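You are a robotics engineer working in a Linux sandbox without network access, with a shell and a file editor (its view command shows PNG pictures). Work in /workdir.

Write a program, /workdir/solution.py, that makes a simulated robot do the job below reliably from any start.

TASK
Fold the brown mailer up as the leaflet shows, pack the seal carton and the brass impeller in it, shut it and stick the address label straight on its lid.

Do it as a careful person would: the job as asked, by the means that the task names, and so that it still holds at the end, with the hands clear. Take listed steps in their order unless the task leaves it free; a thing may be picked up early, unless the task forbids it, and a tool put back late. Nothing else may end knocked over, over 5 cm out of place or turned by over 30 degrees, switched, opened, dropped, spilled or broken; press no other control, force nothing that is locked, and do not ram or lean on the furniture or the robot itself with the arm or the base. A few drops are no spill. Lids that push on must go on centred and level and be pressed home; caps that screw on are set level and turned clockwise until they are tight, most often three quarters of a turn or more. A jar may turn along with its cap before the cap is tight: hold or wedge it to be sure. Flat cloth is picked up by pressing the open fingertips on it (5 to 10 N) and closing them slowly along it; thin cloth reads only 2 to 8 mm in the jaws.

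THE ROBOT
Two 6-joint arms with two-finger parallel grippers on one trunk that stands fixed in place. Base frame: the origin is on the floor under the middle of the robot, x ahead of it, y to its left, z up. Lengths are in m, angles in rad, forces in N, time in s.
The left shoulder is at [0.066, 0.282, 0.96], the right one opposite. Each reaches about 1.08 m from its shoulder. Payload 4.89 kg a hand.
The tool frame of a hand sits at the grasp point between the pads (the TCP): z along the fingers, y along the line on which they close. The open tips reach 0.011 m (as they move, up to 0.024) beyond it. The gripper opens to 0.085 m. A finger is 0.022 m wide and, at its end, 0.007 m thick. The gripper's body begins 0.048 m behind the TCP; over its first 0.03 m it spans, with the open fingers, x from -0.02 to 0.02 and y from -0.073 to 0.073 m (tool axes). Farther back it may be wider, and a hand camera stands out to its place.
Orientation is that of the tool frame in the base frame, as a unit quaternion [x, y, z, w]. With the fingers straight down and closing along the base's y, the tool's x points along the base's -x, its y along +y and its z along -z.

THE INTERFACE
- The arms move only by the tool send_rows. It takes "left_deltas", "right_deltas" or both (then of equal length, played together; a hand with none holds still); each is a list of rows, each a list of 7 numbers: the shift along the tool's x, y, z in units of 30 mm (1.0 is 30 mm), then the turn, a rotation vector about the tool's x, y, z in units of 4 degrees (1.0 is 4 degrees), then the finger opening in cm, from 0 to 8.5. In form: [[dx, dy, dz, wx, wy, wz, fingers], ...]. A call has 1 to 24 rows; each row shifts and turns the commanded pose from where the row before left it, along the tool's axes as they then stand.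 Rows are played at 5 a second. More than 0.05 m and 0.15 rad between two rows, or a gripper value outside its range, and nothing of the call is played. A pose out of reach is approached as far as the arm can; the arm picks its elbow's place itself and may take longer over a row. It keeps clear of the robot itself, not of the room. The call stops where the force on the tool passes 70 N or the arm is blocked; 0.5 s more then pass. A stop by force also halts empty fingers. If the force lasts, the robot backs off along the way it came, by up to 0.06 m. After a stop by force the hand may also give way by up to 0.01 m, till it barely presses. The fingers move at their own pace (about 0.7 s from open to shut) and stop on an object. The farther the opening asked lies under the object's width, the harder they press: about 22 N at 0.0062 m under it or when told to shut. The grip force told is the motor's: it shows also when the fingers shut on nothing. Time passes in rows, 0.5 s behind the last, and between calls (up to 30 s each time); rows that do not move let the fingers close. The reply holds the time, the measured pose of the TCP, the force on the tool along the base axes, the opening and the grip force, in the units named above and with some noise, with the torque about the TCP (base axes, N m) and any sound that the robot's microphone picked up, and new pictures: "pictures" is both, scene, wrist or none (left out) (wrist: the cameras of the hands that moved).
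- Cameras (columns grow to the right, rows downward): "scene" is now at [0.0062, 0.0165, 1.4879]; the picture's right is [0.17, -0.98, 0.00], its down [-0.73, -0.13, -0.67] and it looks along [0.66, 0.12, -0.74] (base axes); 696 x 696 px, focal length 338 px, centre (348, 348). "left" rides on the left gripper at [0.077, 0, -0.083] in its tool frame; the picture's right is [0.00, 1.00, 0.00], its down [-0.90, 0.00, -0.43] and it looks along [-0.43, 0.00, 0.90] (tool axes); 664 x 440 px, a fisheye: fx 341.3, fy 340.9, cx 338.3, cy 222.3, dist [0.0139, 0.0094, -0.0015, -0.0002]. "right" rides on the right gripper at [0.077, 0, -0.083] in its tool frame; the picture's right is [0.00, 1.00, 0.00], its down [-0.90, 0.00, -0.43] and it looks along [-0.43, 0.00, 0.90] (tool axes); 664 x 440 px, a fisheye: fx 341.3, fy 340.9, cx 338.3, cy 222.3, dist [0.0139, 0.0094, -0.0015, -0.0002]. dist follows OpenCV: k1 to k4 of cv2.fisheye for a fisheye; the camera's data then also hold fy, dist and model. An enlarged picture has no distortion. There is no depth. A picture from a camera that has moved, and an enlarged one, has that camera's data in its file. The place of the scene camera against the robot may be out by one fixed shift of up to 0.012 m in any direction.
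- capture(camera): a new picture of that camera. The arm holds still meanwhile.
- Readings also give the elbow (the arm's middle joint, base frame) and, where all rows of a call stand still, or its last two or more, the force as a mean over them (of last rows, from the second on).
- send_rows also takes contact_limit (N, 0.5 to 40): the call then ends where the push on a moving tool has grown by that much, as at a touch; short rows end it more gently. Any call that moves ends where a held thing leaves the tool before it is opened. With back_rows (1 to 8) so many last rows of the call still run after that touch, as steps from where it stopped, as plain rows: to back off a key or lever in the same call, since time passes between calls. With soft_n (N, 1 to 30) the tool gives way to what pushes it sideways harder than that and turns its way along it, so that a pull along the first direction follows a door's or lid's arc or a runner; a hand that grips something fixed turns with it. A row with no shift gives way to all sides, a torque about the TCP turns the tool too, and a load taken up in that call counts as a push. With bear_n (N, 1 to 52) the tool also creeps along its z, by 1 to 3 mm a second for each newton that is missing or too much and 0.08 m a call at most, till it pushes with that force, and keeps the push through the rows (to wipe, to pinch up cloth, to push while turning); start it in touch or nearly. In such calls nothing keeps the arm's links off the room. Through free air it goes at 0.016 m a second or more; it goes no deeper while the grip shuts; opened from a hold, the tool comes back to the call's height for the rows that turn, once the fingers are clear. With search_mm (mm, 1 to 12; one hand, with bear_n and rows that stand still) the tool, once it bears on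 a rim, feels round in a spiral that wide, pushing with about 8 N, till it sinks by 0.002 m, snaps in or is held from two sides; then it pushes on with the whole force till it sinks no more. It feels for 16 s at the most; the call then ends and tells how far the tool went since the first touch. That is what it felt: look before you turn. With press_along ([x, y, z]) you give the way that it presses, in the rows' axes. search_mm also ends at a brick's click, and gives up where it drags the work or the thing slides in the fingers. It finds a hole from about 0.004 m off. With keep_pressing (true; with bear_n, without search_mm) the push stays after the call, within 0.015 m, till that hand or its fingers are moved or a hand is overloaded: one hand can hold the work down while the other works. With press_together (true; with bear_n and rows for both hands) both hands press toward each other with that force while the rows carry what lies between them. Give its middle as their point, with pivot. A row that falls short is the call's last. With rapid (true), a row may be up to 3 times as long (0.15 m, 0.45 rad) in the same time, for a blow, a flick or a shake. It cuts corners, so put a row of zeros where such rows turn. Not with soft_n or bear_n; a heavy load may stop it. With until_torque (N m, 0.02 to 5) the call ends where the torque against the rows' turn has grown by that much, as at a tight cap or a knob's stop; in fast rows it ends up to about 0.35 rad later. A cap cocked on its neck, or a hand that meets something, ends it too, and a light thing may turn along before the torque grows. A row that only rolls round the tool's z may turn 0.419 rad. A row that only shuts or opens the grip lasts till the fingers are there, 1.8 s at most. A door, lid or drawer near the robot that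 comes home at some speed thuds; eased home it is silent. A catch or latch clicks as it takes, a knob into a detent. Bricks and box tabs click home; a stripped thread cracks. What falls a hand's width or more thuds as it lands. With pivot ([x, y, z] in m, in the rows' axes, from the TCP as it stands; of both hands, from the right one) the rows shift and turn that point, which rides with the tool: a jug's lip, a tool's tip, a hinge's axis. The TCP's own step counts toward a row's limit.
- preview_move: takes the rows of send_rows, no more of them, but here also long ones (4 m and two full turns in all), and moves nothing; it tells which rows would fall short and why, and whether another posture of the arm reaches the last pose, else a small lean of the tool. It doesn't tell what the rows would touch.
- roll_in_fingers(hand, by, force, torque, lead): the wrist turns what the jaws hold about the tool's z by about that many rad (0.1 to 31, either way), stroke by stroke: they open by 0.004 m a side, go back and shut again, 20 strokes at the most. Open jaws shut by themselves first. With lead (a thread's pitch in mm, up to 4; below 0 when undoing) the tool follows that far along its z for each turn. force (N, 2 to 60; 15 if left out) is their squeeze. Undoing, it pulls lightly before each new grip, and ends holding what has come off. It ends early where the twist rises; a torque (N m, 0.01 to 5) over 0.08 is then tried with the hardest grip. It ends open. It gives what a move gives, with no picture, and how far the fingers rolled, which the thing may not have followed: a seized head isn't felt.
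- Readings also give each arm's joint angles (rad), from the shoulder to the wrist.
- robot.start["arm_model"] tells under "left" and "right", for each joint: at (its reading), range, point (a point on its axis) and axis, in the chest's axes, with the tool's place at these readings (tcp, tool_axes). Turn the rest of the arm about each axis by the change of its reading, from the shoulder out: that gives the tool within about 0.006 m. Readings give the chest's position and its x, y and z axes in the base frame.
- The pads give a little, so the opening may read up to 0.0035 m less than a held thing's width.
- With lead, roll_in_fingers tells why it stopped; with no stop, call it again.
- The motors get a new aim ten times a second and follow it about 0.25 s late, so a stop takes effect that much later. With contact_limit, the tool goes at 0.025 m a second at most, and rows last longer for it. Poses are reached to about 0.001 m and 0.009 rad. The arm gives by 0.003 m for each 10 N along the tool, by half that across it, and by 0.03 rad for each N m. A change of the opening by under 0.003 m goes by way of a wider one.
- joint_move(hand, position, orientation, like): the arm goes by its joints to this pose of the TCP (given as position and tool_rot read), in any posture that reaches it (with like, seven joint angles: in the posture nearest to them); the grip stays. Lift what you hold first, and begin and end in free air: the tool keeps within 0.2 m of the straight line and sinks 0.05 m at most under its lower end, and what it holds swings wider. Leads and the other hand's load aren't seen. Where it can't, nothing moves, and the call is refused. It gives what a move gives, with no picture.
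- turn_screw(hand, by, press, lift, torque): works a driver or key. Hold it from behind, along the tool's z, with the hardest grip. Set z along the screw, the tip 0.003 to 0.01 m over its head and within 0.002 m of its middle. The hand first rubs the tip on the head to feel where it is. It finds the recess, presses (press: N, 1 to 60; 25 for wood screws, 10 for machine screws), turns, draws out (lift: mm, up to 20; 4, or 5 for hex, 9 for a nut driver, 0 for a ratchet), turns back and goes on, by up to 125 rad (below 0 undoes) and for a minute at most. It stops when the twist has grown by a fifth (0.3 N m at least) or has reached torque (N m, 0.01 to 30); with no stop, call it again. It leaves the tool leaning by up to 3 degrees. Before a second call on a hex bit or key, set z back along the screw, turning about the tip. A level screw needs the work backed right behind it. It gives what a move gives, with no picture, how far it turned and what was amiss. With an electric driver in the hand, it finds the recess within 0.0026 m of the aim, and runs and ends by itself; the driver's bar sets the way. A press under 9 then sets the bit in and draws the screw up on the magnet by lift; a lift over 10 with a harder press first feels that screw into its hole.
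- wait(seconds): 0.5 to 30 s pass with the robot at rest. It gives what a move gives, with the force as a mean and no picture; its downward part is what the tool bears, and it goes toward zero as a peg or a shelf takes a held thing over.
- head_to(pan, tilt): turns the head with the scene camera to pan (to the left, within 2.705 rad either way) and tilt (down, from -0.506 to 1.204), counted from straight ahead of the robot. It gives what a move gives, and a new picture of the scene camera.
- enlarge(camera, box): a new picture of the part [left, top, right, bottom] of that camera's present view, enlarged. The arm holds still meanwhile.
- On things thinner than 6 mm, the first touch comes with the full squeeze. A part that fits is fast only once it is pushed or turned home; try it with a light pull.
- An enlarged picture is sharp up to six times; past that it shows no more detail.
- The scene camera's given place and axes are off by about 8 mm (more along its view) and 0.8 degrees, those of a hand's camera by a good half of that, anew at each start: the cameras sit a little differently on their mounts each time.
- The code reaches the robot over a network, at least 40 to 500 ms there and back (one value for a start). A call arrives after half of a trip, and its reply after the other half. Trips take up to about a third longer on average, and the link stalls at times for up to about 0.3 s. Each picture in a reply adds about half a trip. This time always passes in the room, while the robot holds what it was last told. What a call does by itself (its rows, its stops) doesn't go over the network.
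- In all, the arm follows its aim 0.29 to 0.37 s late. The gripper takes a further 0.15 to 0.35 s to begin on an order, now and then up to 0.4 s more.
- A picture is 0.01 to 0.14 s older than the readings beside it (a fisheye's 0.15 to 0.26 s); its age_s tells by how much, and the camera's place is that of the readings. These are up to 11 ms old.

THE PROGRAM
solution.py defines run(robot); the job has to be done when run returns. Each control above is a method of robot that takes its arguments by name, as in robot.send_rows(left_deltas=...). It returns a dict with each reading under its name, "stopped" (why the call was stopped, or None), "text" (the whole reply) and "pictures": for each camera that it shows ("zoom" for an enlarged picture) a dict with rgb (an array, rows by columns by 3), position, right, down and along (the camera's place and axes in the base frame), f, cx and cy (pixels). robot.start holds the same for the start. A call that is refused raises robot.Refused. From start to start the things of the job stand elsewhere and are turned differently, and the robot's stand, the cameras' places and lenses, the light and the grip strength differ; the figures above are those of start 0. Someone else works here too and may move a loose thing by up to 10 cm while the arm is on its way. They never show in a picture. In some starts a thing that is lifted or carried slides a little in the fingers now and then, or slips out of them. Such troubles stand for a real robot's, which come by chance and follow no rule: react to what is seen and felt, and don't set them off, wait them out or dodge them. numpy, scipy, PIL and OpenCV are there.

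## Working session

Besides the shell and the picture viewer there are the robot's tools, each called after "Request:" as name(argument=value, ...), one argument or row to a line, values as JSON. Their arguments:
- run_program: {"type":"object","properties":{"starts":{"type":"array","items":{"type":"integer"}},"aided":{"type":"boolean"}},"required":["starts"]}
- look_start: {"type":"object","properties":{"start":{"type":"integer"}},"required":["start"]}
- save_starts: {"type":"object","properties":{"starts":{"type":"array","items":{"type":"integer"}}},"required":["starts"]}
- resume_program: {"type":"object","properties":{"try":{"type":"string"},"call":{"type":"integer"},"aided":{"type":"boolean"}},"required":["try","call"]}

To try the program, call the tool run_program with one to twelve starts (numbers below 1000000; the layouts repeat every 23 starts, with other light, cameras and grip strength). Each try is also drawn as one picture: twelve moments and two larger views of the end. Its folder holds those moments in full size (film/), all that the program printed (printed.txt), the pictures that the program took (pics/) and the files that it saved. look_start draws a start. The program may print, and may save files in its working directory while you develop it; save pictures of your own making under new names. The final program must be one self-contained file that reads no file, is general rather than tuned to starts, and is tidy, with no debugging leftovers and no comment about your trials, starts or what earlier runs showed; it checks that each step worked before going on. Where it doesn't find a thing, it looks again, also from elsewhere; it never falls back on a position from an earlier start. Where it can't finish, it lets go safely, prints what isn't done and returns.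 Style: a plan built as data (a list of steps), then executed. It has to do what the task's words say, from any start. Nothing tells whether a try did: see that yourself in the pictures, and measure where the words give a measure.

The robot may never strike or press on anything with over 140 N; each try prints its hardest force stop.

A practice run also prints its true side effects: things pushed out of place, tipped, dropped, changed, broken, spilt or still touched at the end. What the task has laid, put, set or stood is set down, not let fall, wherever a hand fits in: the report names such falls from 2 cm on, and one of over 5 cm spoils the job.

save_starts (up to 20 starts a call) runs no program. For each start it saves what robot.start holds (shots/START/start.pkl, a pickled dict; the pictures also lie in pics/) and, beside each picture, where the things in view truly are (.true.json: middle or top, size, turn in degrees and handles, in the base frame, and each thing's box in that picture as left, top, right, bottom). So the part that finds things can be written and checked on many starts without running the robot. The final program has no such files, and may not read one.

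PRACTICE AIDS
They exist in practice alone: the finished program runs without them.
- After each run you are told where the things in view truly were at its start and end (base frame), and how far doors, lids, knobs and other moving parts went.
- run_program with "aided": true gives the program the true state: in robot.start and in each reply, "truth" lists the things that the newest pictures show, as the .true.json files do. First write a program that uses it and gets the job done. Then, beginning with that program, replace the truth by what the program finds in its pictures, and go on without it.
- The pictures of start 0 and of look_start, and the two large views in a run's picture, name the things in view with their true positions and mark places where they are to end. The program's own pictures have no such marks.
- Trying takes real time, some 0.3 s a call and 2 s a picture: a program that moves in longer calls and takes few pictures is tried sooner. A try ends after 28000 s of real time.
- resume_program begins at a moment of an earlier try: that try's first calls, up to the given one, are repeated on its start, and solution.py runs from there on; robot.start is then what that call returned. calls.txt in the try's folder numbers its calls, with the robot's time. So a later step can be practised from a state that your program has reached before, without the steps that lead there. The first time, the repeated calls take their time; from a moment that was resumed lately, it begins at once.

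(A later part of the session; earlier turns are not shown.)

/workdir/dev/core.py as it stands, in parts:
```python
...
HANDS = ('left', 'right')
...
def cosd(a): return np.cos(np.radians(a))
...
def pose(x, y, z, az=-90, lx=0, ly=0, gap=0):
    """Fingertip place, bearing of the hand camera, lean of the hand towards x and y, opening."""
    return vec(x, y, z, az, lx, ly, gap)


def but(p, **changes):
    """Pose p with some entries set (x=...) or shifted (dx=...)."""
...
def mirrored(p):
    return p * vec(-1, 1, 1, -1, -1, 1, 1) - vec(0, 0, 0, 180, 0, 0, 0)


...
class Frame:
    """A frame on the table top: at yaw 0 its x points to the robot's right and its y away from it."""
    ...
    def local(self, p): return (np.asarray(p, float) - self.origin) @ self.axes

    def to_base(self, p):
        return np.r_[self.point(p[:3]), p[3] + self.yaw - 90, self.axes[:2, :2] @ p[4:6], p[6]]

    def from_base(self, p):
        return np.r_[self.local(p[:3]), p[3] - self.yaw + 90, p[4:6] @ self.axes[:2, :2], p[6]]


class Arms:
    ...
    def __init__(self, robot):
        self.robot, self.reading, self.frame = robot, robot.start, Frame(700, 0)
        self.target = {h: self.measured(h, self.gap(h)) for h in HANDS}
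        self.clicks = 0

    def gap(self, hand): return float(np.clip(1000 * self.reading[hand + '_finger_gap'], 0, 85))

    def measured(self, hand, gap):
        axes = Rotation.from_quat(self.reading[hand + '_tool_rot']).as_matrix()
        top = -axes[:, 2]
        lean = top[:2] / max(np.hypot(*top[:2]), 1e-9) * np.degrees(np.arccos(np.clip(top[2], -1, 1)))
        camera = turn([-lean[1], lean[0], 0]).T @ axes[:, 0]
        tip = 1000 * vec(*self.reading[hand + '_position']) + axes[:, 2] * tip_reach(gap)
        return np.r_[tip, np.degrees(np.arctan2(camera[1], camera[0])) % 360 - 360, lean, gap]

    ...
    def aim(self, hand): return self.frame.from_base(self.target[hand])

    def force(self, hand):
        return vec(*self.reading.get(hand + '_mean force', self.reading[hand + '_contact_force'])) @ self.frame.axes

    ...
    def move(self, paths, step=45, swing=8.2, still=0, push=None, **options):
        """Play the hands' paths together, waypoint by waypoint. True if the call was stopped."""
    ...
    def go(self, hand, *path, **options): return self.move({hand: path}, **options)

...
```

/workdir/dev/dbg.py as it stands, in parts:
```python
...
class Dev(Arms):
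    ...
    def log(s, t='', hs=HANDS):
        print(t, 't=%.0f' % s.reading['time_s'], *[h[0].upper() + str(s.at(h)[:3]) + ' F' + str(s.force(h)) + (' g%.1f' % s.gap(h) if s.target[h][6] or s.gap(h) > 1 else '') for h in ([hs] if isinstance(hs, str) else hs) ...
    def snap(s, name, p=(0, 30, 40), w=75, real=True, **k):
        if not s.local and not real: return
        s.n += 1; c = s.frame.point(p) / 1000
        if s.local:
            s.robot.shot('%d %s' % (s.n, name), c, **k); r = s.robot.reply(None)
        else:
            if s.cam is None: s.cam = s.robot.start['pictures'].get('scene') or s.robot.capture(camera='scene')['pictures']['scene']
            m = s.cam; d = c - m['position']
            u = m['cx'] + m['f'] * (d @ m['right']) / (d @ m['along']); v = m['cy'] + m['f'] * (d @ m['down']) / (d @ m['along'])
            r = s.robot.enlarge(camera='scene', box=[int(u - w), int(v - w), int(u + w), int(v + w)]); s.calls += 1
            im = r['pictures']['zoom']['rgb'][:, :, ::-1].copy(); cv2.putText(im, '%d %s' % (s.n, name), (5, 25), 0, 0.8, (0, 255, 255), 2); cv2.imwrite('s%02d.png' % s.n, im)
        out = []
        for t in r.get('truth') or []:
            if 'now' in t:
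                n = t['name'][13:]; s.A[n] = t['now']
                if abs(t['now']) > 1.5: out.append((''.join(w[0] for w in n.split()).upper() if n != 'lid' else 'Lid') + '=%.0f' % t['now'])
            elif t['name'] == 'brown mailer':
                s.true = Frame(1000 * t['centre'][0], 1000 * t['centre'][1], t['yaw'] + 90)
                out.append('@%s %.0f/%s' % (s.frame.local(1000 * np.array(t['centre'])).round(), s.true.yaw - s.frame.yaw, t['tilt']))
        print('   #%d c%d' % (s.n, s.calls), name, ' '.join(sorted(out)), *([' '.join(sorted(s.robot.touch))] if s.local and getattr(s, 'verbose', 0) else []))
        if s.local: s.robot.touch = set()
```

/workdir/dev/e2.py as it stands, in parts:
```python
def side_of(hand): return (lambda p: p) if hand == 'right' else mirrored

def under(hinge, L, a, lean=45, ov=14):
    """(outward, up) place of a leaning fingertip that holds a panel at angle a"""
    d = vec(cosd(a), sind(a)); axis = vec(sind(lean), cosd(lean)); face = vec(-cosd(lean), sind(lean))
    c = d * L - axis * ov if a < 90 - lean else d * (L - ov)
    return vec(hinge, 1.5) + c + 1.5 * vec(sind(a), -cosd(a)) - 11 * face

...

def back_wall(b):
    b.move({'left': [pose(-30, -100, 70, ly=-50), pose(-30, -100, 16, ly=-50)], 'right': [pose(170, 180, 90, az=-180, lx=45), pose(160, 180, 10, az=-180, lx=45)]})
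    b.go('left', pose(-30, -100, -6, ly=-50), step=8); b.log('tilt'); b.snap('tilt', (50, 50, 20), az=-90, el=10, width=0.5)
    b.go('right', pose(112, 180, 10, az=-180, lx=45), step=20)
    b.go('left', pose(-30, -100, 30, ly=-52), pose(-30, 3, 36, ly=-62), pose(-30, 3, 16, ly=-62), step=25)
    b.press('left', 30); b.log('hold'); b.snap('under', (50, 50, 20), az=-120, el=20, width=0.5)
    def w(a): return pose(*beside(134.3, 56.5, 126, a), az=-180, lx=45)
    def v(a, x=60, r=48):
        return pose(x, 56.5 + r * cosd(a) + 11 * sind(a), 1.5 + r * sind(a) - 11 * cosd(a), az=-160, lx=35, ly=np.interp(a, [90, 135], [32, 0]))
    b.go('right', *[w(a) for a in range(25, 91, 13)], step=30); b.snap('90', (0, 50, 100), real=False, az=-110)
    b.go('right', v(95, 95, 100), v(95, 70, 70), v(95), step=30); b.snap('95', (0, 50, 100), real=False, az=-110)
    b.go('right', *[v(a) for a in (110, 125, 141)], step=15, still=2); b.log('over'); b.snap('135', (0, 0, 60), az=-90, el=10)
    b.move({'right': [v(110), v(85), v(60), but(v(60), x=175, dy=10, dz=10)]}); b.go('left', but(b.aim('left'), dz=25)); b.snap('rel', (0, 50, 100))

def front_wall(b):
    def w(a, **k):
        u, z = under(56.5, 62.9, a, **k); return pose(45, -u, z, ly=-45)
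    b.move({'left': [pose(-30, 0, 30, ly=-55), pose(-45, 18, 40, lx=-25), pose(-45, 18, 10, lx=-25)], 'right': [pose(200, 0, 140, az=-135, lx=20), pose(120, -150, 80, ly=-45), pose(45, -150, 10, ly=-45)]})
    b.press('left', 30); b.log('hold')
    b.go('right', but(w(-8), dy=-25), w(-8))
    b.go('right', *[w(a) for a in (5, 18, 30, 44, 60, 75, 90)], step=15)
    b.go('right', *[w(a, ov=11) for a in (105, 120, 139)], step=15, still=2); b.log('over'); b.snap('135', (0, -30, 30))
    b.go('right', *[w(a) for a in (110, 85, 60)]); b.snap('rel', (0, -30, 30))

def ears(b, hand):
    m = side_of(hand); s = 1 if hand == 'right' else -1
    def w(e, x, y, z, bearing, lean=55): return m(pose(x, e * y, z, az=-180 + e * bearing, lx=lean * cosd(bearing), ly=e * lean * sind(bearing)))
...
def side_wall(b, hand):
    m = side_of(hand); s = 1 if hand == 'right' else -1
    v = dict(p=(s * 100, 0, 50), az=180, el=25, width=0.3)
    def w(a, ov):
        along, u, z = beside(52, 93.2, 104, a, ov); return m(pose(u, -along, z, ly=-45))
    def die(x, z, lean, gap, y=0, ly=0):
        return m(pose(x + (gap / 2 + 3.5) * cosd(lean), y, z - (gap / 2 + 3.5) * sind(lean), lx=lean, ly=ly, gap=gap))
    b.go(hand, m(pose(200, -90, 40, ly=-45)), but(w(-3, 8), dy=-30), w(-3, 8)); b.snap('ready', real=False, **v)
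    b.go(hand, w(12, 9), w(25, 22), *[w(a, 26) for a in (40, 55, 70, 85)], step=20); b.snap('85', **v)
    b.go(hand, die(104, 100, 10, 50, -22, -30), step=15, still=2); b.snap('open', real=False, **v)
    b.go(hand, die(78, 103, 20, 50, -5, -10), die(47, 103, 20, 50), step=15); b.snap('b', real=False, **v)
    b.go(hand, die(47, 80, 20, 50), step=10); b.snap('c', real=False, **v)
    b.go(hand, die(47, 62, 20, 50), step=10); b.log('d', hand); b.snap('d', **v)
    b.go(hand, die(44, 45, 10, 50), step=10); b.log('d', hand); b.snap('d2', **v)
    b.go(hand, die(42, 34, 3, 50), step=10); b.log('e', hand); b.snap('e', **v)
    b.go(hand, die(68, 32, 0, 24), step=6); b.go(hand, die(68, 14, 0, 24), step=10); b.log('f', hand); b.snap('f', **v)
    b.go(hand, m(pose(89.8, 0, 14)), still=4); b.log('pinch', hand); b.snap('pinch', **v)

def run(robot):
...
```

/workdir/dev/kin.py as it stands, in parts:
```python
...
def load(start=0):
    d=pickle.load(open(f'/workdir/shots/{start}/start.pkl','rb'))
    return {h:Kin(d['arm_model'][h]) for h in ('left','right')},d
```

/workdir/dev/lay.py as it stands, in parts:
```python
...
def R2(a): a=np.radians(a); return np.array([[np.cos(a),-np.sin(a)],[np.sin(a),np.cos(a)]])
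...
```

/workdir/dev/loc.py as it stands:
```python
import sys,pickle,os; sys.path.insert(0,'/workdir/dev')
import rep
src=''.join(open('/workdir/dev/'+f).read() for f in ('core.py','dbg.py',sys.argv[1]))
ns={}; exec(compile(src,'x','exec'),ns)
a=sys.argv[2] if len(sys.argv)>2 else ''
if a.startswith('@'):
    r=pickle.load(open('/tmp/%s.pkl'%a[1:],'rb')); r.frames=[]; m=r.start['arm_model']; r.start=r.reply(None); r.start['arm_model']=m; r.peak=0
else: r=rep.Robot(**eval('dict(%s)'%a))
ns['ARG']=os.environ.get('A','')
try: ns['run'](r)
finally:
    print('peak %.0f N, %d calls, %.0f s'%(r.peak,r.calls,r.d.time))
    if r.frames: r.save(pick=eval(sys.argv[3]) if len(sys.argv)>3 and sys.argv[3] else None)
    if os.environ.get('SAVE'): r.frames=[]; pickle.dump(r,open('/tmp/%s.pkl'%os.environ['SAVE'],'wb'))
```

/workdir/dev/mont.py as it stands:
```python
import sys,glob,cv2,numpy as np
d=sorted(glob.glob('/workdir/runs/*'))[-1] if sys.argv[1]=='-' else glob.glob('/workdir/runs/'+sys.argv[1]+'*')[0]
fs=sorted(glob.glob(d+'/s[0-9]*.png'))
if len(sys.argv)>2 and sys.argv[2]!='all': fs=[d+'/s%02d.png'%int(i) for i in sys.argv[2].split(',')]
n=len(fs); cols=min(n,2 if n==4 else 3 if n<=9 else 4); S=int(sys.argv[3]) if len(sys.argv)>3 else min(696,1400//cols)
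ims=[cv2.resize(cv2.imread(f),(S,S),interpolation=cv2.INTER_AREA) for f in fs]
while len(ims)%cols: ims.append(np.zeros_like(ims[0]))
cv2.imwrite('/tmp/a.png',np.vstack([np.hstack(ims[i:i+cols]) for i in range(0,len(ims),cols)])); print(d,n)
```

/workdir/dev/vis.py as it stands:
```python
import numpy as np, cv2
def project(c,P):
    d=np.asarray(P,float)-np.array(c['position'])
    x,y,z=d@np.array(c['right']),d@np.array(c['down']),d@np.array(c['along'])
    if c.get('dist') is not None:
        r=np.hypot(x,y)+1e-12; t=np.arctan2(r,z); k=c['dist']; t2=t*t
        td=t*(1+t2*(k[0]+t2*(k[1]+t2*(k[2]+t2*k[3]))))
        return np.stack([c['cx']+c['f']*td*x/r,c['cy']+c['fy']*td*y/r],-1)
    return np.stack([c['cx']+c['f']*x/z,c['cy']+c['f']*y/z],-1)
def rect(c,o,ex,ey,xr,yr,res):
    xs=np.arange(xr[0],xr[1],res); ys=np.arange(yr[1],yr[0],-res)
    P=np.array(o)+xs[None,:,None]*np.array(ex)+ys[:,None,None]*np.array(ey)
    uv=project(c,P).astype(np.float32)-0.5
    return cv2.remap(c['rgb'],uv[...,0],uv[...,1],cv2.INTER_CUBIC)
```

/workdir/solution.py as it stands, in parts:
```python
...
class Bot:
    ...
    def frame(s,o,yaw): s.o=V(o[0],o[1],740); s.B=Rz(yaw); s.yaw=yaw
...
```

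View /tmp/a.png

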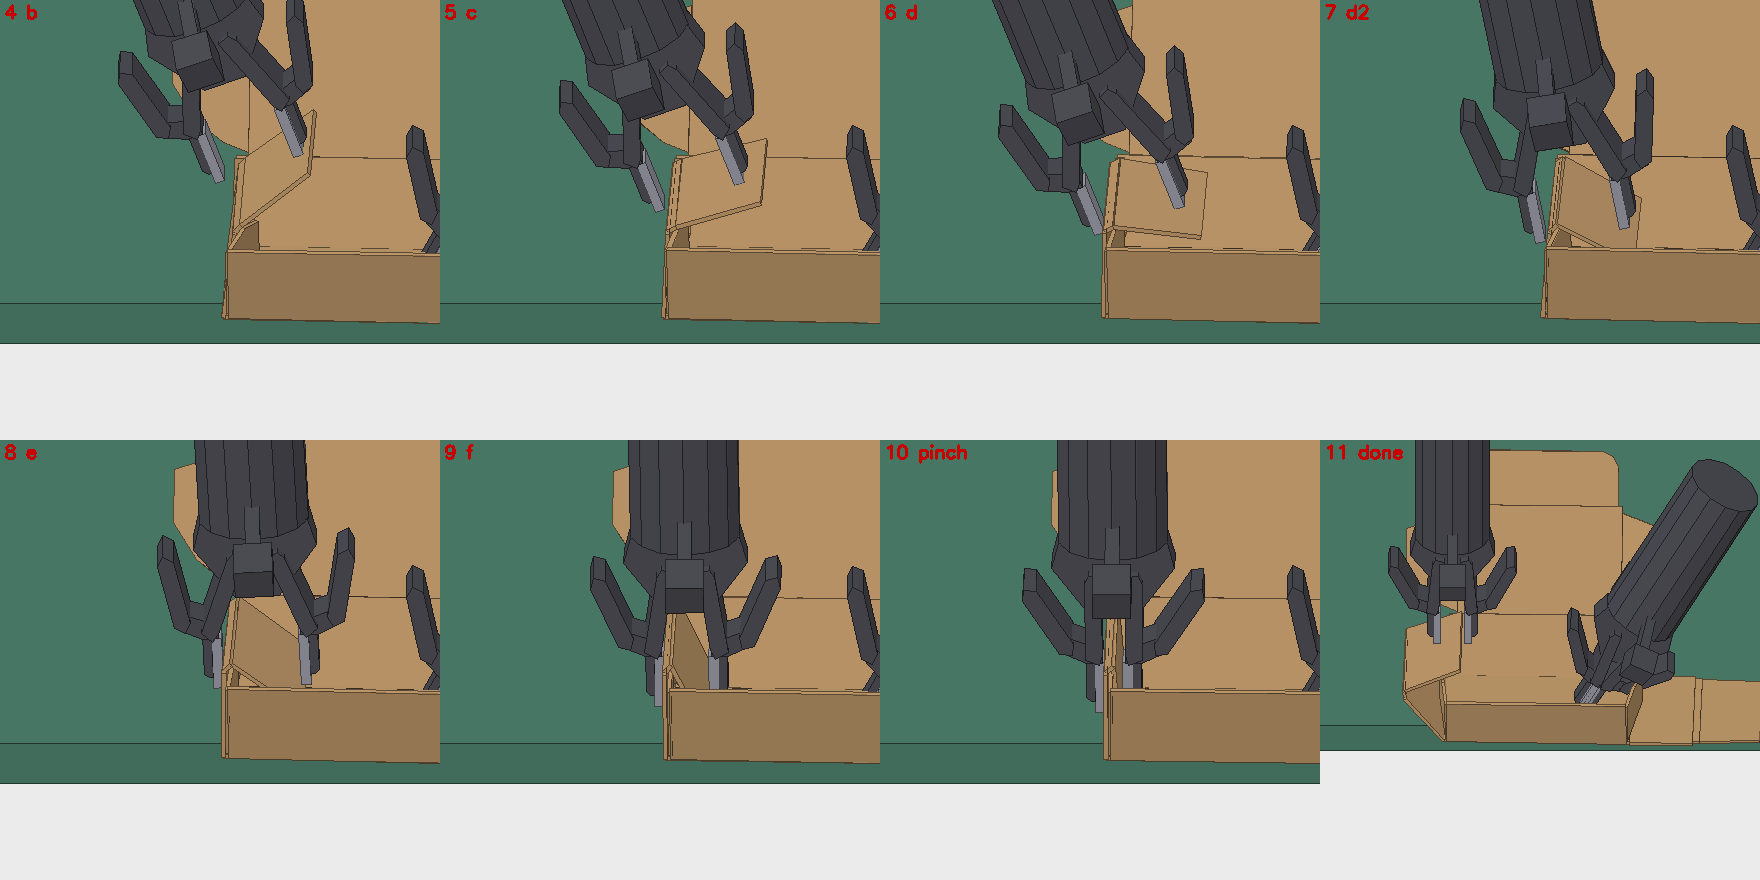

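```bash
cd /workdir; ls runs/002_start0 runs/002_start0/pics runs/003_start0/pics| head -60; python3 - <<'E'
import sys; sys.path.insert(0,'dev')
from lay import *
d=pickle.load(open('shots/0/start.pkl','rb'))
ims=[]
for n in ('scene','left','right'):
    c=d['pictures'][n]
    im=rect(c,(0,0,0.74),(0,-1,0),(1,0,0),(-0.4,0.2),(0.5,0.8),0.001)[:,:,::-1].copy()
    px=lambda P:np.c_[(0.4-P[:,1])/0.001,(0.8-P[:,0])/0.001].round().astype(np.int32)
    for k in PAN: cv2.polylines(im,[px(np.array(PAN[k][1])/1e3@R2(-103.1).T+(0.7241,0.1012))],True,(0,255,255),1)
    for x in (0.58,0.59,0.6,0.61):
        for y in (0.38,0.25,-0.05,-0.18): cv2.polylines(im,[px(np.array([(x,y),(x,y-0.015)]))],False,(0,0,255) if x==0.6 else (255,255,255),1)
    ims.append(im)
cv2.imwrite('/tmp/a.png',cv2.resize(np.vstack(ims),None,fx=1.4,fy=1.4))
E
```

```text
runs/002_start0:
blank.png
calls.txt
film
film.png
l1.png
l2.png
l3.png
l4.png
leaf.png
pics
printed.txt
solution.py

runs/002_start0/pics:
000_left.json
000_left.png
000_right.json
000_right.png
000_scene.json
000_scene.png
001_zoom.json
001_zoom.png
002_zoom.json
002_zoom.png
003_zoom.json
003_zoom.png
004_zoom.json
004_zoom.png
005_zoom.json
005_zoom.png
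006_zoom.json
006_zoom.png

runs/003_start0/pics:
000_left.json
000_left.png
000_right.json
000_right.png
000_scene.json
000_scene.png
002_left.json
002_left.png
```

View /tmp/a.png

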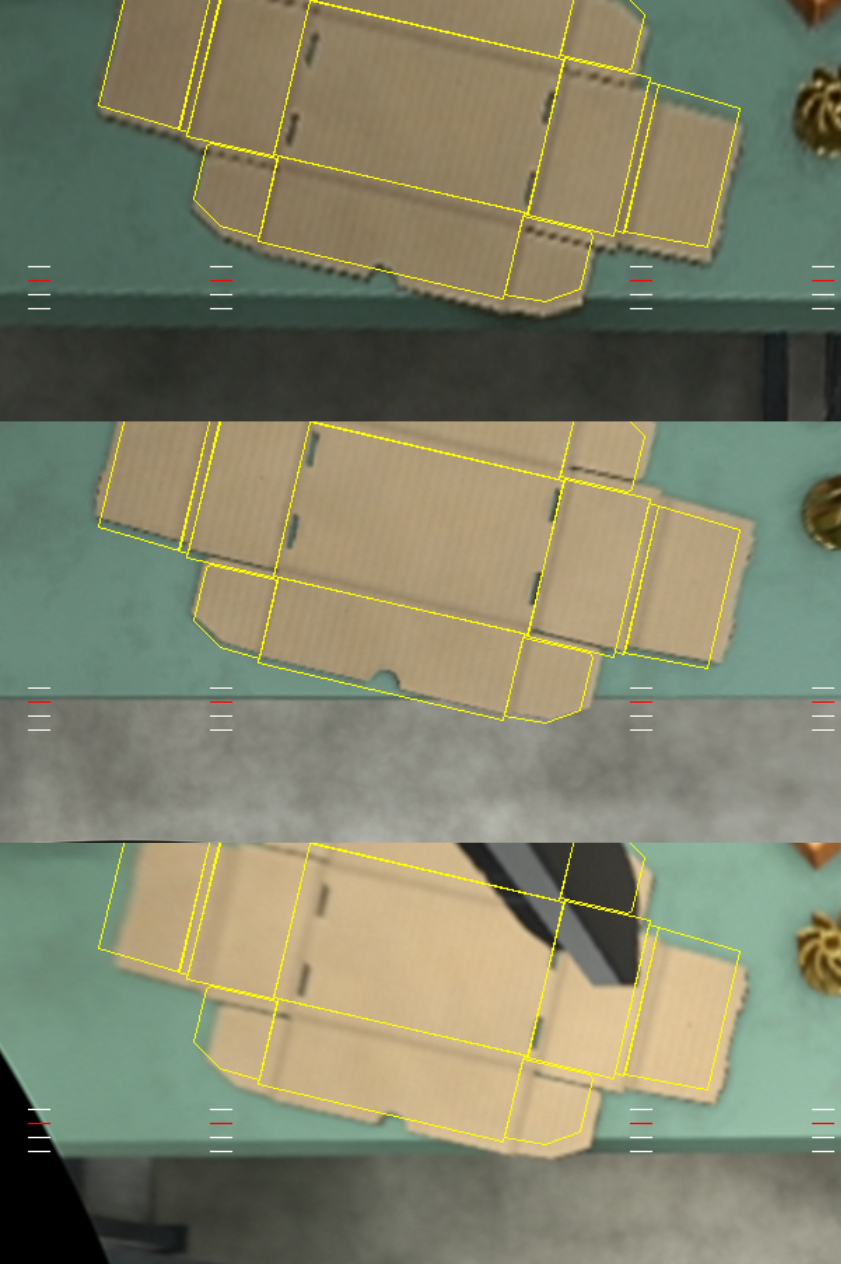

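```bash
cd /workdir/dev; python3 - <<'E'
s=open('e2.py').read()
s=s[:s.index('def run')]
s=s.replace('''    b.go(hand, die(68, 32, 0, 24), step=6); b.go(hand, die(68, 14, 0, 24), step=10); b.log('f', hand); b.snap('f', **v)
    b.go(hand, m(pose(89.8, 0, 14)), still=4); b.log('pinch', hand); b.snap('pinch', **v)
''','''    b.go(hand, die(68, 32, 0, 24), step=6, still=2); b.log('f', hand); b.snap('f', **v)
    b.go(hand, m(pose(89.8, 0, 30)), still=4); b.log('pinch', hand); b.snap('pinch', **v)
    b.go(hand, m(pose(89.8, 0, 22)), step=3, still=2); b.log('down', hand); b.snap('down', **v)
    b.go(hand, m(pose(89.8, 0, 22, gap=24)), still=2); b.go(hand, m(pose(89.8, 0, 100, gap=24))); b.snap('done', **v)
''')
s=s.replace("b.snap('c', real=False, **v)","b.snap('c', **v)")
s=s.replace('''    b.go('right', *[w(a) for a in (110, 85, 60)]); b.snap('rel', (0, -30, 30))
''','''    b.go('right', *[w(a) for a in (110, 85, 60)]); b.snap('rel', (0, -30, 30))
    b.go('right', *[w(a, ov=11) for a in (85, 110, 139)], step=25); b.robot.wait(seconds=8)
    b.go('right', *[w(a) for a in (110, 85, 60)]); b.snap('rel', (0, -30, 30))
''')
s+='''
def pull(b, goal):
    p = lambda c, z: pose(148.7 + c, 68.8 + c, z)
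    both = lambda *P: {'left': [mirrored(q) for q in P], 'right': list(P)}
    b.move(both(p(6, 120), p(6, 12))); b.move(both(p(6, 2)), still=1)
    b.move(both(p(6, 2)), still=3, bear_n=4, keep_pressing=True); b.log('down')
    z = {h: b.aim(h)[2] for h in HANDS}; start = b.frame
    def at(h, t):
        f = Frame(*(start.origin + t * (goal.origin - start.origin))[:2], start.yaw + t * (goal.yaw - start.yaw))
        return start.from_base(f.to_base(side_of(h)(but(p(0.6, z[h]), y=68.8))))
    b.move({h: [at(h, t) for t in (0, .25, .5, .75, 1)] for h in HANDS}, step=14, bear_n=4, keep_pressing=True, still=1); b.frame = goal; b.log('pulled')
    b.move(both(p(4, 3), p(4, 40))); b.snap('pulled', w=110)

def run(robot):
    b = Dev(robot); b.frame = Frame(724.1, 101.2, -13.1)
    pull(b, Frame(627, 90)); b.frame = b.true
    back_wall(b); b.frame = b.true
    front_wall(b); b.frame = b.true
    b.go('right', pose(130, -120, 60, az=-135, lx=30, ly=-30))
    ears(b, 'right'); b.frame = b.true
    side_wall(b, 'right'); print(time.time() - b.t0)
'''
open('e3.py','w').write(s)
E
python3 loc.py e3.py "mu_pad=0.6" | grep -v "ear @"; cat core.py dbg.py e3.py > ../solution.py
```

```text
down t=6 L[-154.7   74.8   -0.1] F[0.1 0.3 5.6] R[154.7  74.8  -0.1] F[-0.2 -0.1  5.7] 
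pulled t=9 L[-148.3   70.5   -0.1] F[0.1 3.1 5.5] R[149.3  70.2  -0.1] F[0.2 2.  3. ] 
   #1 c5 pulled @[-1.  1.  2.] -0/0
tilt t=16 L[-30.  -99.8  -6.4] F[-0.3 -0.1  0.6] R[161.  180.   12.3] F[ 0.1 -0.2  0.1] 
   #2 c7 tilt @[ 0. -1.  7.] 0/12 FW=-2
hold t=21 L[-30.1   2.2  12.6] F[-0.6  4.9 39.5] R[112.2 180.3   9.6] F[ 1.3  1.3 -2.1] 
   #3 c10 under @[-2.  0.  2.] 1/0 BW=12 Lid=6 RLW=11
   #4 c11 90 @[-2. -0.  1.] 1/0 BW=80 Lid=5 RLW=22
   #5 c12 95 @[-2. -2.  1.] 0/0 BW=91 RLW=12
over t=28 L[-29.6  -0.2  12.6] F[ 1.8 -3.1 38.5] R[59.6 27.  41.2] F[0.1 3.3 7.2] 
   #6 c13 135 @[-2. -4.  1.] -1/0 BW=129 LBE=-2 RBE=-2 RLW=11
   #7 c15 rel @[-2. -4.  2.] -2/0 BW=68 RLW=11
hold t=37 L[-45.5  18.    4.8] F[ 3.1 -0.2 35.5] R[  46. -150.   11.] F[0.2 0.1 0.1] 
over t=43 L[-46.1  18.4   4.8] F[ 0.6  1.6 35.1] R[ 44.6 -27.7  31.9] F[-1.8 -7.4 11.4] 
   #8 c20 135 @[-0.  2.  2.] 1/0 BW=68 FW=132 LFE=-5 RFE=-5 RLW=11
   #9 c21 rel @[-1.  3.  1.] 2/0 BW=68 FW=74 RLW=11
   #10 c23 rel @[-0.  8.  1.] 5/0 BW=68 FW=74 RLW=11
ear t=58 R[ 60.8 -34.9  21. ] F[0.7 0.9 1.2] 
   #14 c28 rel @[-1. -1.  2.] -0/0 BW=69 FW=73 RFE=81 RLW=11
ear t=65 R[60.9 34.9 21.1] F[ 0.9 -0.7  1.5] 
   #18 c32 rel @[-1. -1.  1.] -1/0 BW=68 FW=73 RBE=82 RFE=81 RLW=11
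   #19 c33 ready @[-0. -0.  1.] -0/0 BW=68 FW=73 RBE=81 RFE=81 RLW=11
   #20 c34 85 @[1. 1. 1.] 1/0 BW=68 FW=73 RBE=86 RFE=87 RIW=4 RLW=11 ROW=82 RWT=4
   #21 c35 open @[0. 0. 2.] 0/0 BW=68 FW=73 RBE=89 RFE=89 RIW=3 RLW=11 ROW=88 RWT=3
   #22 c36 b @[ 0. -0.  2.] -0/0 BW=64 FW=69 RBE=108 RFE=110 RIW=12 RLW=11 ROW=97 RWT=29
   #23 c37 c @[ 0. -0.  1.] 0/0 BW=63 FW=70 RBE=100 RFE=100 RIW=16 RLW=11 ROW=91 RWT=57
d t=81 R[73.1  0.2 54. ] F[-0.9 -0.3  4.6] g51.0 
   #24 c38 d @[0. 0. 1.] 0/0 BW=63 FW=71 RBE=94 RFE=93 RIW=43 RLW=11 ROW=88 RWT=59
d t=82 R[71.4  0.4 42.4] F[0.  0.2 6. ] g50.4 
   #25 c39 d2 @[0. 0. 1.] 0/0 BW=63 FW=72 RBE=96 RFE=96 RIW=72 RLW=11 ROW=91 RWT=48
e t=83 R[70.1  0.5 34.1] F[1.4 0.1 4. ] g51.2 
   #26 c40 e @[0. 0. 2.] 0/0 BW=63 FW=72 RBE=91 RFE=90 RIW=84 RLW=11 ROW=89 RWT=46
f t=85 R[80.1  0.  32.5] F[-7.4 -1.1  5.2] g30.0 
   #27 c41 f @[-0.  0.  2.] -0/0 BW=63 FW=73 RBE=89 RFE=89 RIW=112 RLW=11 ROW=89 RWT=36
pinch t=86 R[86.9 -0.1 30.6] F[-5.2 -1.8  0.7] g16.5 
   #28 c42 pinch @[ 0. -0.  2.] -0/0 BW=63 FW=73 RBE=89 RFE=89 RIW=125 RLW=11 ROW=89 RWT=42
down t=88 R[88.9 -0.2 29.1] F[ 5.1 -2.6 23.1] g12.6 
   #29 c43 down @[ 0. -0.  1.] -0/0 BW=63 FW=73 RBE=90 RFE=89 RIW=126 RLW=11 ROW=90 RWT=47
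   #30 c45 done @[ 2. -0.  1.] -0/0 BW=68 FW=74 RBE=82 RFE=82 RIW=71 RLW=11 ROW=53 RWT=32
28.76688051223755
peak 44 N, 45 calls, 91 s
```

Request:
run_program(
  starts=[0],
  aided=true,
)

```text
start 0: the program ran to its end; ended at 113 s after 67 calls; force stops 0; side effects: ml box is still touched; ml box right inner is still touched; picture: runs/015_start0/film.png
truly, at the start (base frame, m): brown mailer middle [0.724, 0.101, 0.741], turned -103.0 degrees; seal carton middle [0.834, -0.19, 0.749], turned -50.0 degrees; brown mailer inside top [0.728, 0.1, 0.743], turned -103.0 degrees; brass impeller middle [0.728, -0.191, 0.749], turned 21.0 degrees; address label middle [0.857, 0.378, 0.815], turned -76.0 degrees; brown mailer left front ear middle [0.666, 0.233, 0.741], turned to -0.0 degrees (shut 90.0, open 0.0); brown mailer left inner wall middle [0.769, 0.29, 0.741], turned to 0.0 degrees (shut 90.0, open 0.0); brown mailer left wall top middle [0.761, 0.257, 0.741], turned to 0.0 degrees (shut 90.0, open 0.0); brown mailer left outer wall middle [0.753, 0.223, 0.741], turned to -0.0 degrees (shut 90.0, open 0.0); brown mailer front wall middle [0.639, 0.122, 0.741], turned to 0.0 degrees (shut 90.0, open 0.0); label feeder middle [0.891, 0.387, 0.777], turned -76.0 degrees; brown mailer left back ear middle [0.835, 0.193, 0.741], turned to 0.0 degrees (shut 90.0, open 0.0); brown mailer right inner wall middle [0.679, -0.088, 0.741], turned to 0.0 degrees (shut 90.0, open 0.0); brown mailer right wall top middle [0.687, -0.054, 0.741], turned to 0.0 degrees (shut 90.0, open 0.0); brown mailer right front ear middle [0.613, 0.009, 0.741], turned to -0.0 degrees (shut 90.0, open 0.0); brown mailer right outer wall middle [0.695,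 -0.02, 0.741], turned to -0.0 degrees (shut 90.0, open 0.0)
truly, at the end (base frame, m): brown mailer middle [0.627, 0.096, 0.741], turned -84.0 degrees; seal carton middle [0.834, -0.19, 0.749], turned -50.0 degrees; brown mailer inside top [0.63, 0.097, 0.743], turned -84.0 degrees; brass impeller middle [0.728, -0.191, 0.749], turned 21.0 degrees; address label middle [0.857, 0.378, 0.815], turned -76.0 degrees; brown mailer right inner wall middle [0.637, 0.001, 0.821], turned to 49.9 degrees (shut 90.0, open 0.0); brown mailer right wall top middle [0.64, -0.025, 0.801], turned to 34.5 degrees (shut 90.0, open 0.0); brown mailer left outer wall middle [0.612, 0.221, 0.742], turned to 0.1 degrees (shut 90.0, open 0.0); brown mailer back wall middle [0.714, 0.106, 0.742], turned to 0.0 degrees (shut 90.0, open 0.0); brown mailer right front ear middle [0.589, -0.004, 0.779], turned to 76.8 degrees (shut 90.0, open 0.0); brown mailer left back ear middle [0.7, 0.22, 0.742], turned to 0.1 degrees (shut 90.0, open 0.0); brown mailer right outer wall middle [0.639, -0.011, 0.77], turned to 62.1 degrees (shut 90.0, open 0.0); brown mailer front wall middle [0.557, 0.088, 0.769], turned to 63.5 degrees (shut 90.0, open 0.0); brown mailer left front ear middle [0.544, 0.203, 0.768], turned to -0.5 degrees (shut 90.0, open 0.0); brown mailer left wall top middle [0.608, 0.255, 0.742], turned to 0.0 degrees (shut 90.0, open 0.0); brown mailer left inner wall middle [0.605, 0.289, 0.742], turned to 0.0 degrees (shut 90.0, open 0.0)
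truly, parts that move: brown mailer left front ear turns from 90 (shut) to 0 (open) degrees: -0 at the start, -0.5 to -0 on the way, -0.5 at the end; brown mailer left inner wall turns from 90 (shut) to 0 (open) degrees: 0 at the start, 0 to 0 on the way, 0 at the end; brown mailer left wall top turns from 90 (shut) to 0 (open) degrees: 0 at the start, 0 to 0.1 on the way, 0 at the end; brown mailer left outer wall turns from 90 (shut) to 0 (open) degrees: -0 at the start, -0 to 0.1 on the way, 0.1 at the end; brown mailer front wall turns from 90 (shut) to 0 (open) degrees: 0 at the start, -1.4 to 134.5 on the way, 63.5 at the end; brown mailer left back ear turns from 90 (shut) to 0 (open) degrees: 0 at the start, 0 to 0.1 on the way, 0.1 at the end; brown mailer right inner wall turns from 90 (shut) to 0 (open) degrees: 0 at the start, 0 to 75.4 on the way, 49.9 at the end; brown mailer right wall top turns from 90 (shut) to 0 (open) degrees: 0 at the start, 0 to 55.7 on the way, 34.5 at the end
down t=6 L[-154.5   74.9    0.5] F[-0.1 -0.5  2.5] R[155.2  75.1   0.4] F[ 0.5 -0.8  3.8] 
pulled t=9 L[-149.1   69.6    0.4] F[0.3 1.3 3.7] R[149.2  69.5   0.3] F[0.9 1.7 4.6] 
   #1 c6 pulled @[-1.  0.  2.] 0/0
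tilt t=16 L[ -30.8 -100.4   -6.2] F[-0.1  0.7  0. ] R[160.1 181.    8.3] F[-0.1 -0.1  0.7] 
   #2 c9 tilt @[-0. -1.  7.] 0/11
hold t=21 L[-31.2   3.1  12.1] F[-1.2  1.5 19.8] R[112.2 178.7  11.1] F[ 0.5  0.1 -1.3] 
   #3 c13 under @[-6. -6.  1.] 3/0 BW=8 Lid=3 RLW=13
over t=29 L[-31.1   2.9  12. ] F[-1.1  2.2 30.3] R[61.1 26.5 38.6] F[-0.1  0.2  0.2] 
   #4 c17 135 @[-6. -6.  1.] 3/0
   #5 c20 rel @[-6. -7.  2.] 3/0 RLW=12
hold t=40 L[-44.7  18.4   3.6] F[-1.1 -5.7 20.8] R[  47.  -150.2   12.5] F[ 0.1 -0.  -0.1] 
over t=47 L[-44.7  19.4   3.4] F[-0.4 -3.9 29.8] R[ 44.1 -27.9  30.6] F[-1.4 -3.7  1.8] 
   #6 c26 135 @[0. 2. 1.] 1/0 FW=134
   #7 c28 rel @[0. 2. 1.] 1/0 FW=70
   #8 c31 rel @[0. 2. 1.] 1/0 FW=79
ear t=70 R[ 61.6 -37.8  22.2] F[ 0.2 -0.1  0.2] 
   #9 c36 ear @[0. 0. 1.] 0/0 FW=71 RFE=148
   #10 c38 rel @[0. 0. 1.] 0/0 FW=70 RFE=77
ear t=78 R[61.3 36.7 20.9] F[ 0.6 -0.4 -0.2] 
   #11 c42 ear @[0. 0. 1.] 0/0 FW=70 RFE=95
   #12 c44 rel @[0. 0. 1.] 0/0 FW=70 RFE=77
   #13 c47 85 @[0. 2. 1.] 1/0 FW=70 RFE=87 RIW=4 ROW=83 RWT=4
   #14 c51 c @[1. 5. 1.] 3/0 FW=65 RFE=126 RIW=13 ROW=102 RWT=43
d t=94 R[72.7  1.9 53. ] F[-0.6 -0.2  3.6] g50.5 
   #15 c53 d @[1. 5. 1.] 3/0 FW=65 RFE=119 RIW=34 ROW=101 RWT=56
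d t=96 R[67.7  2.  49.9] F[-6.7 -1.2 20.5] g55.3 
   #16 c55 d2 @[1. 5. 1.] 3/0 FW=65 RFE=120 RIW=52 ROW=102 RWT=46
e t=98 R[71.4  2.4 36.2] F[ 1.9 -1.1  8.5] g64.4 
   #17 c57 e @[1. 5. 1.] 3/0 FW=61 RFE=99 RIW=75 ROW=87 RWT=31
f t=100 R[84.   2.3 34.1] F[-0.8  1.9  4. ] g61.4 
   #18 c59 f @[1. 5. 1.] 3/0 FW=61 RFE=88 RIW=74 ROW=79 RWT=34
  !! stopped in row 5 (right hand): the held thing left the tool; the commanded pose is now the measured one
pinch t=102 R[88.2  2.2 34.5] F[-2.7  0.8  4.6] g60.3 stopped in row 5 (right hand):
   #19 c61 pinch @[1. 5. 1.] 3/0 FW=61 RFE=82 RIW=69 ROW=75 RWT=39
down t=104 R[89.2  0.5 22.5] F[-1.1  2.7  5. ] g65.1 
   #20 c63 down @[1. 5. 1.] 3/0 FW=61 RFE=81 RIW=69 ROW=75 RWT=39
   #21 c66 done @[1. 5. 1.] 2/0 FW=64 RFE=77 RIW=50 ROW=62 RWT=34
312.53214478492737
```

```bash
cd /workdir; python3 dev/mont.py - 2,3,4,8,9,13,14,15,16,17,19,21 380
```

```text
/workdir/runs/015_start0 12
```

View /tmp/a.png

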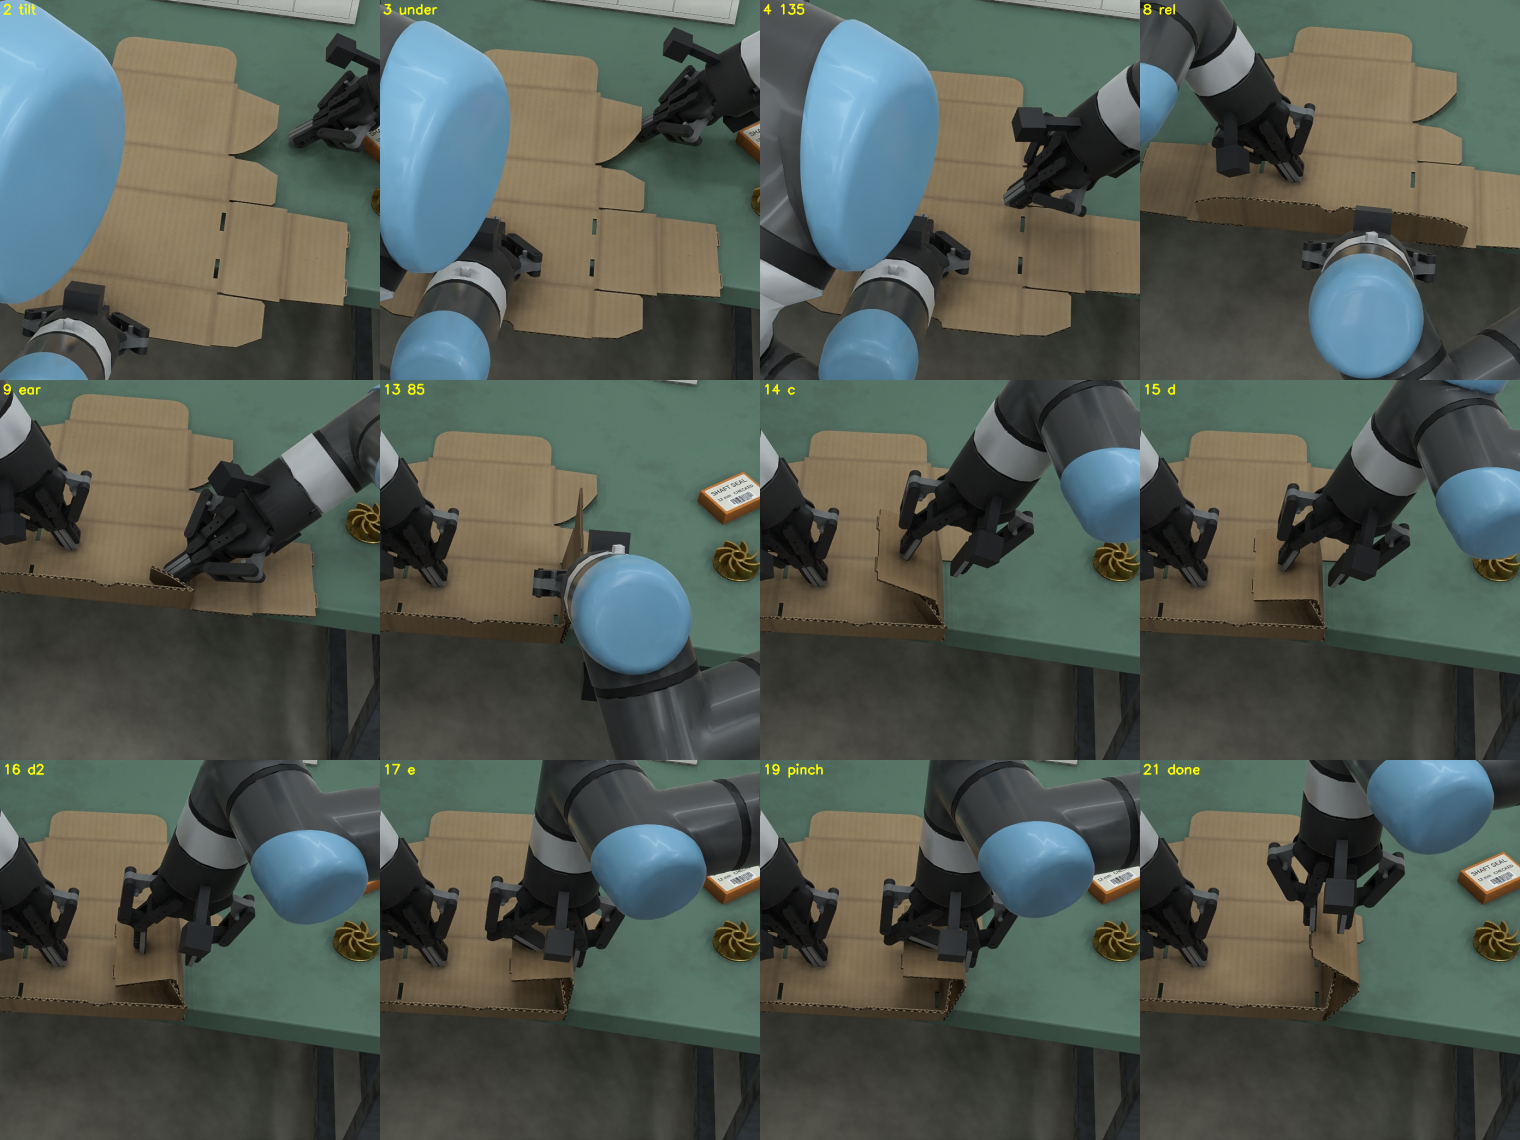

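```bash
cd /workdir/dev; sed -n 19,27p ../runs/015_start0/calls.txt; python3 - <<'E'
s=open('core.py').read()
s=s.replace("self.measured(h, self.gap(h)) for h in HANDS}","self.measured(h, self.gap(h) * (self.gap(h) > 2)) for h in HANDS}")
open('core.py','w').write(s)
s=open('dbg.py').read()
i=s.index("        out = []\n")
s=s[:i]+'''        s.state('#%d %s' % (s.n, name), r)
    def state(s, name, r=None, hs=()):
        out = []
        for t in (r or s.reading).get('truth') or []:
            if 'now' in t:
                n = t['name'][13:]; s.A[n] = t['now']
                if abs(t['now']) > 1.5: out.append((''.join(w[0] for w in n.split()).upper() if n != 'lid' else 'Lid') + '=%.0f' % t['now'])
            elif t['name'] == 'brown mailer':
                s.true = Frame(1000 * t['centre'][0], 1000 * t['centre'][1], t['yaw'] + 90)
                out.append('@%s %.0f/%s' % (s.frame.local(1000 * np.array(t['centre'])).round(), s.true.yaw - s.frame.yaw, t['tilt']))
        print('  c%d t%.0f' % (s.calls, s.reading['time_s']), name, ' '.join(sorted(out)), *[h[0].upper() + str(s.at(h)[:3]) + ' F' + str(s.force(h)) + (' g%.1f' % s.gap(h) if s.target[h][6] or s.gap(h) > 1 else '') for h in ([hs] if isinstance(hs, str) else hs)], *([' '.join(sorted(s.robot.touch))] if s.local and getattr(s, 'verbose', 0) else []))
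        if s.local: s.robot.touch = set()
    def wait(s, t): s.reading = s.robot.wait(seconds=t); s.calls += 1
'''
open('dbg.py','w').write(s)
s=open('e3.py').read()
s=s[:s.index('def back_wall')]+'''
def run(robot):
    b = Dev(robot); b.frame = Frame(620, 96, 3); b.snap('start', (0, -30, 30)); b.frame = b.true
    def w(a, x=20, **k):
        u, z = under(56.5, 62.9, a, **k); return pose(x, -u, z, ly=-45)
    def over(top, T):
        b.go('right', *[w(a, ov=13) for a in [a for a in (90, 110, 125, 140, 152) if a < top] + [top]], step=15, still=2); b.state('over%d' % top, hs='right')
        if T: b.wait(T); b.state('held %d' % T, hs='right')
        b.go('right', *[w(a) for a in [a for a in (150, 130, 110, 90, 70, 55) if a < top]], step=12); b.state('rel')
    over(139, 0); b.wait(5); b.state('5 s')
    over(139, 0)
    over(139, 4)
    over(139, 15); b.wait(8); b.state('8 s')
    over(150, 0)
    over(162, 0); b.snap('162', (0, -30, 30))
    def inside(a): return pose(20, -56.5 - 55 * cosd(a) + 13, 52, ly=-10)
    b.go('right', pose(20, -110, 95, ly=-20), pose(20, -30, 95, ly=-10), pose(20, -30, 52, ly=-10))
    for a in (75, 60, 45):
        b.go('right', inside(a), step=10, still=2); b.state('back%d' % a, hs='right')
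        b.go('right', pose(20, -30, 52, ly=-10), step=12); b.state('rel')
'''
open('e4.py','w').write(s)
E
cat core.py dbg.py e4.py > ../solution.py
```

```text
19 32.9 s send_rows
20 33.0 s enlarge
21 38.4 s send_rows
22 40.1 s send_rows
23 42.2 s send_rows
24 44.7 s send_rows
25 46.6 s send_rows
26 46.7 s enlarge
27 48.2 s send_rows
```

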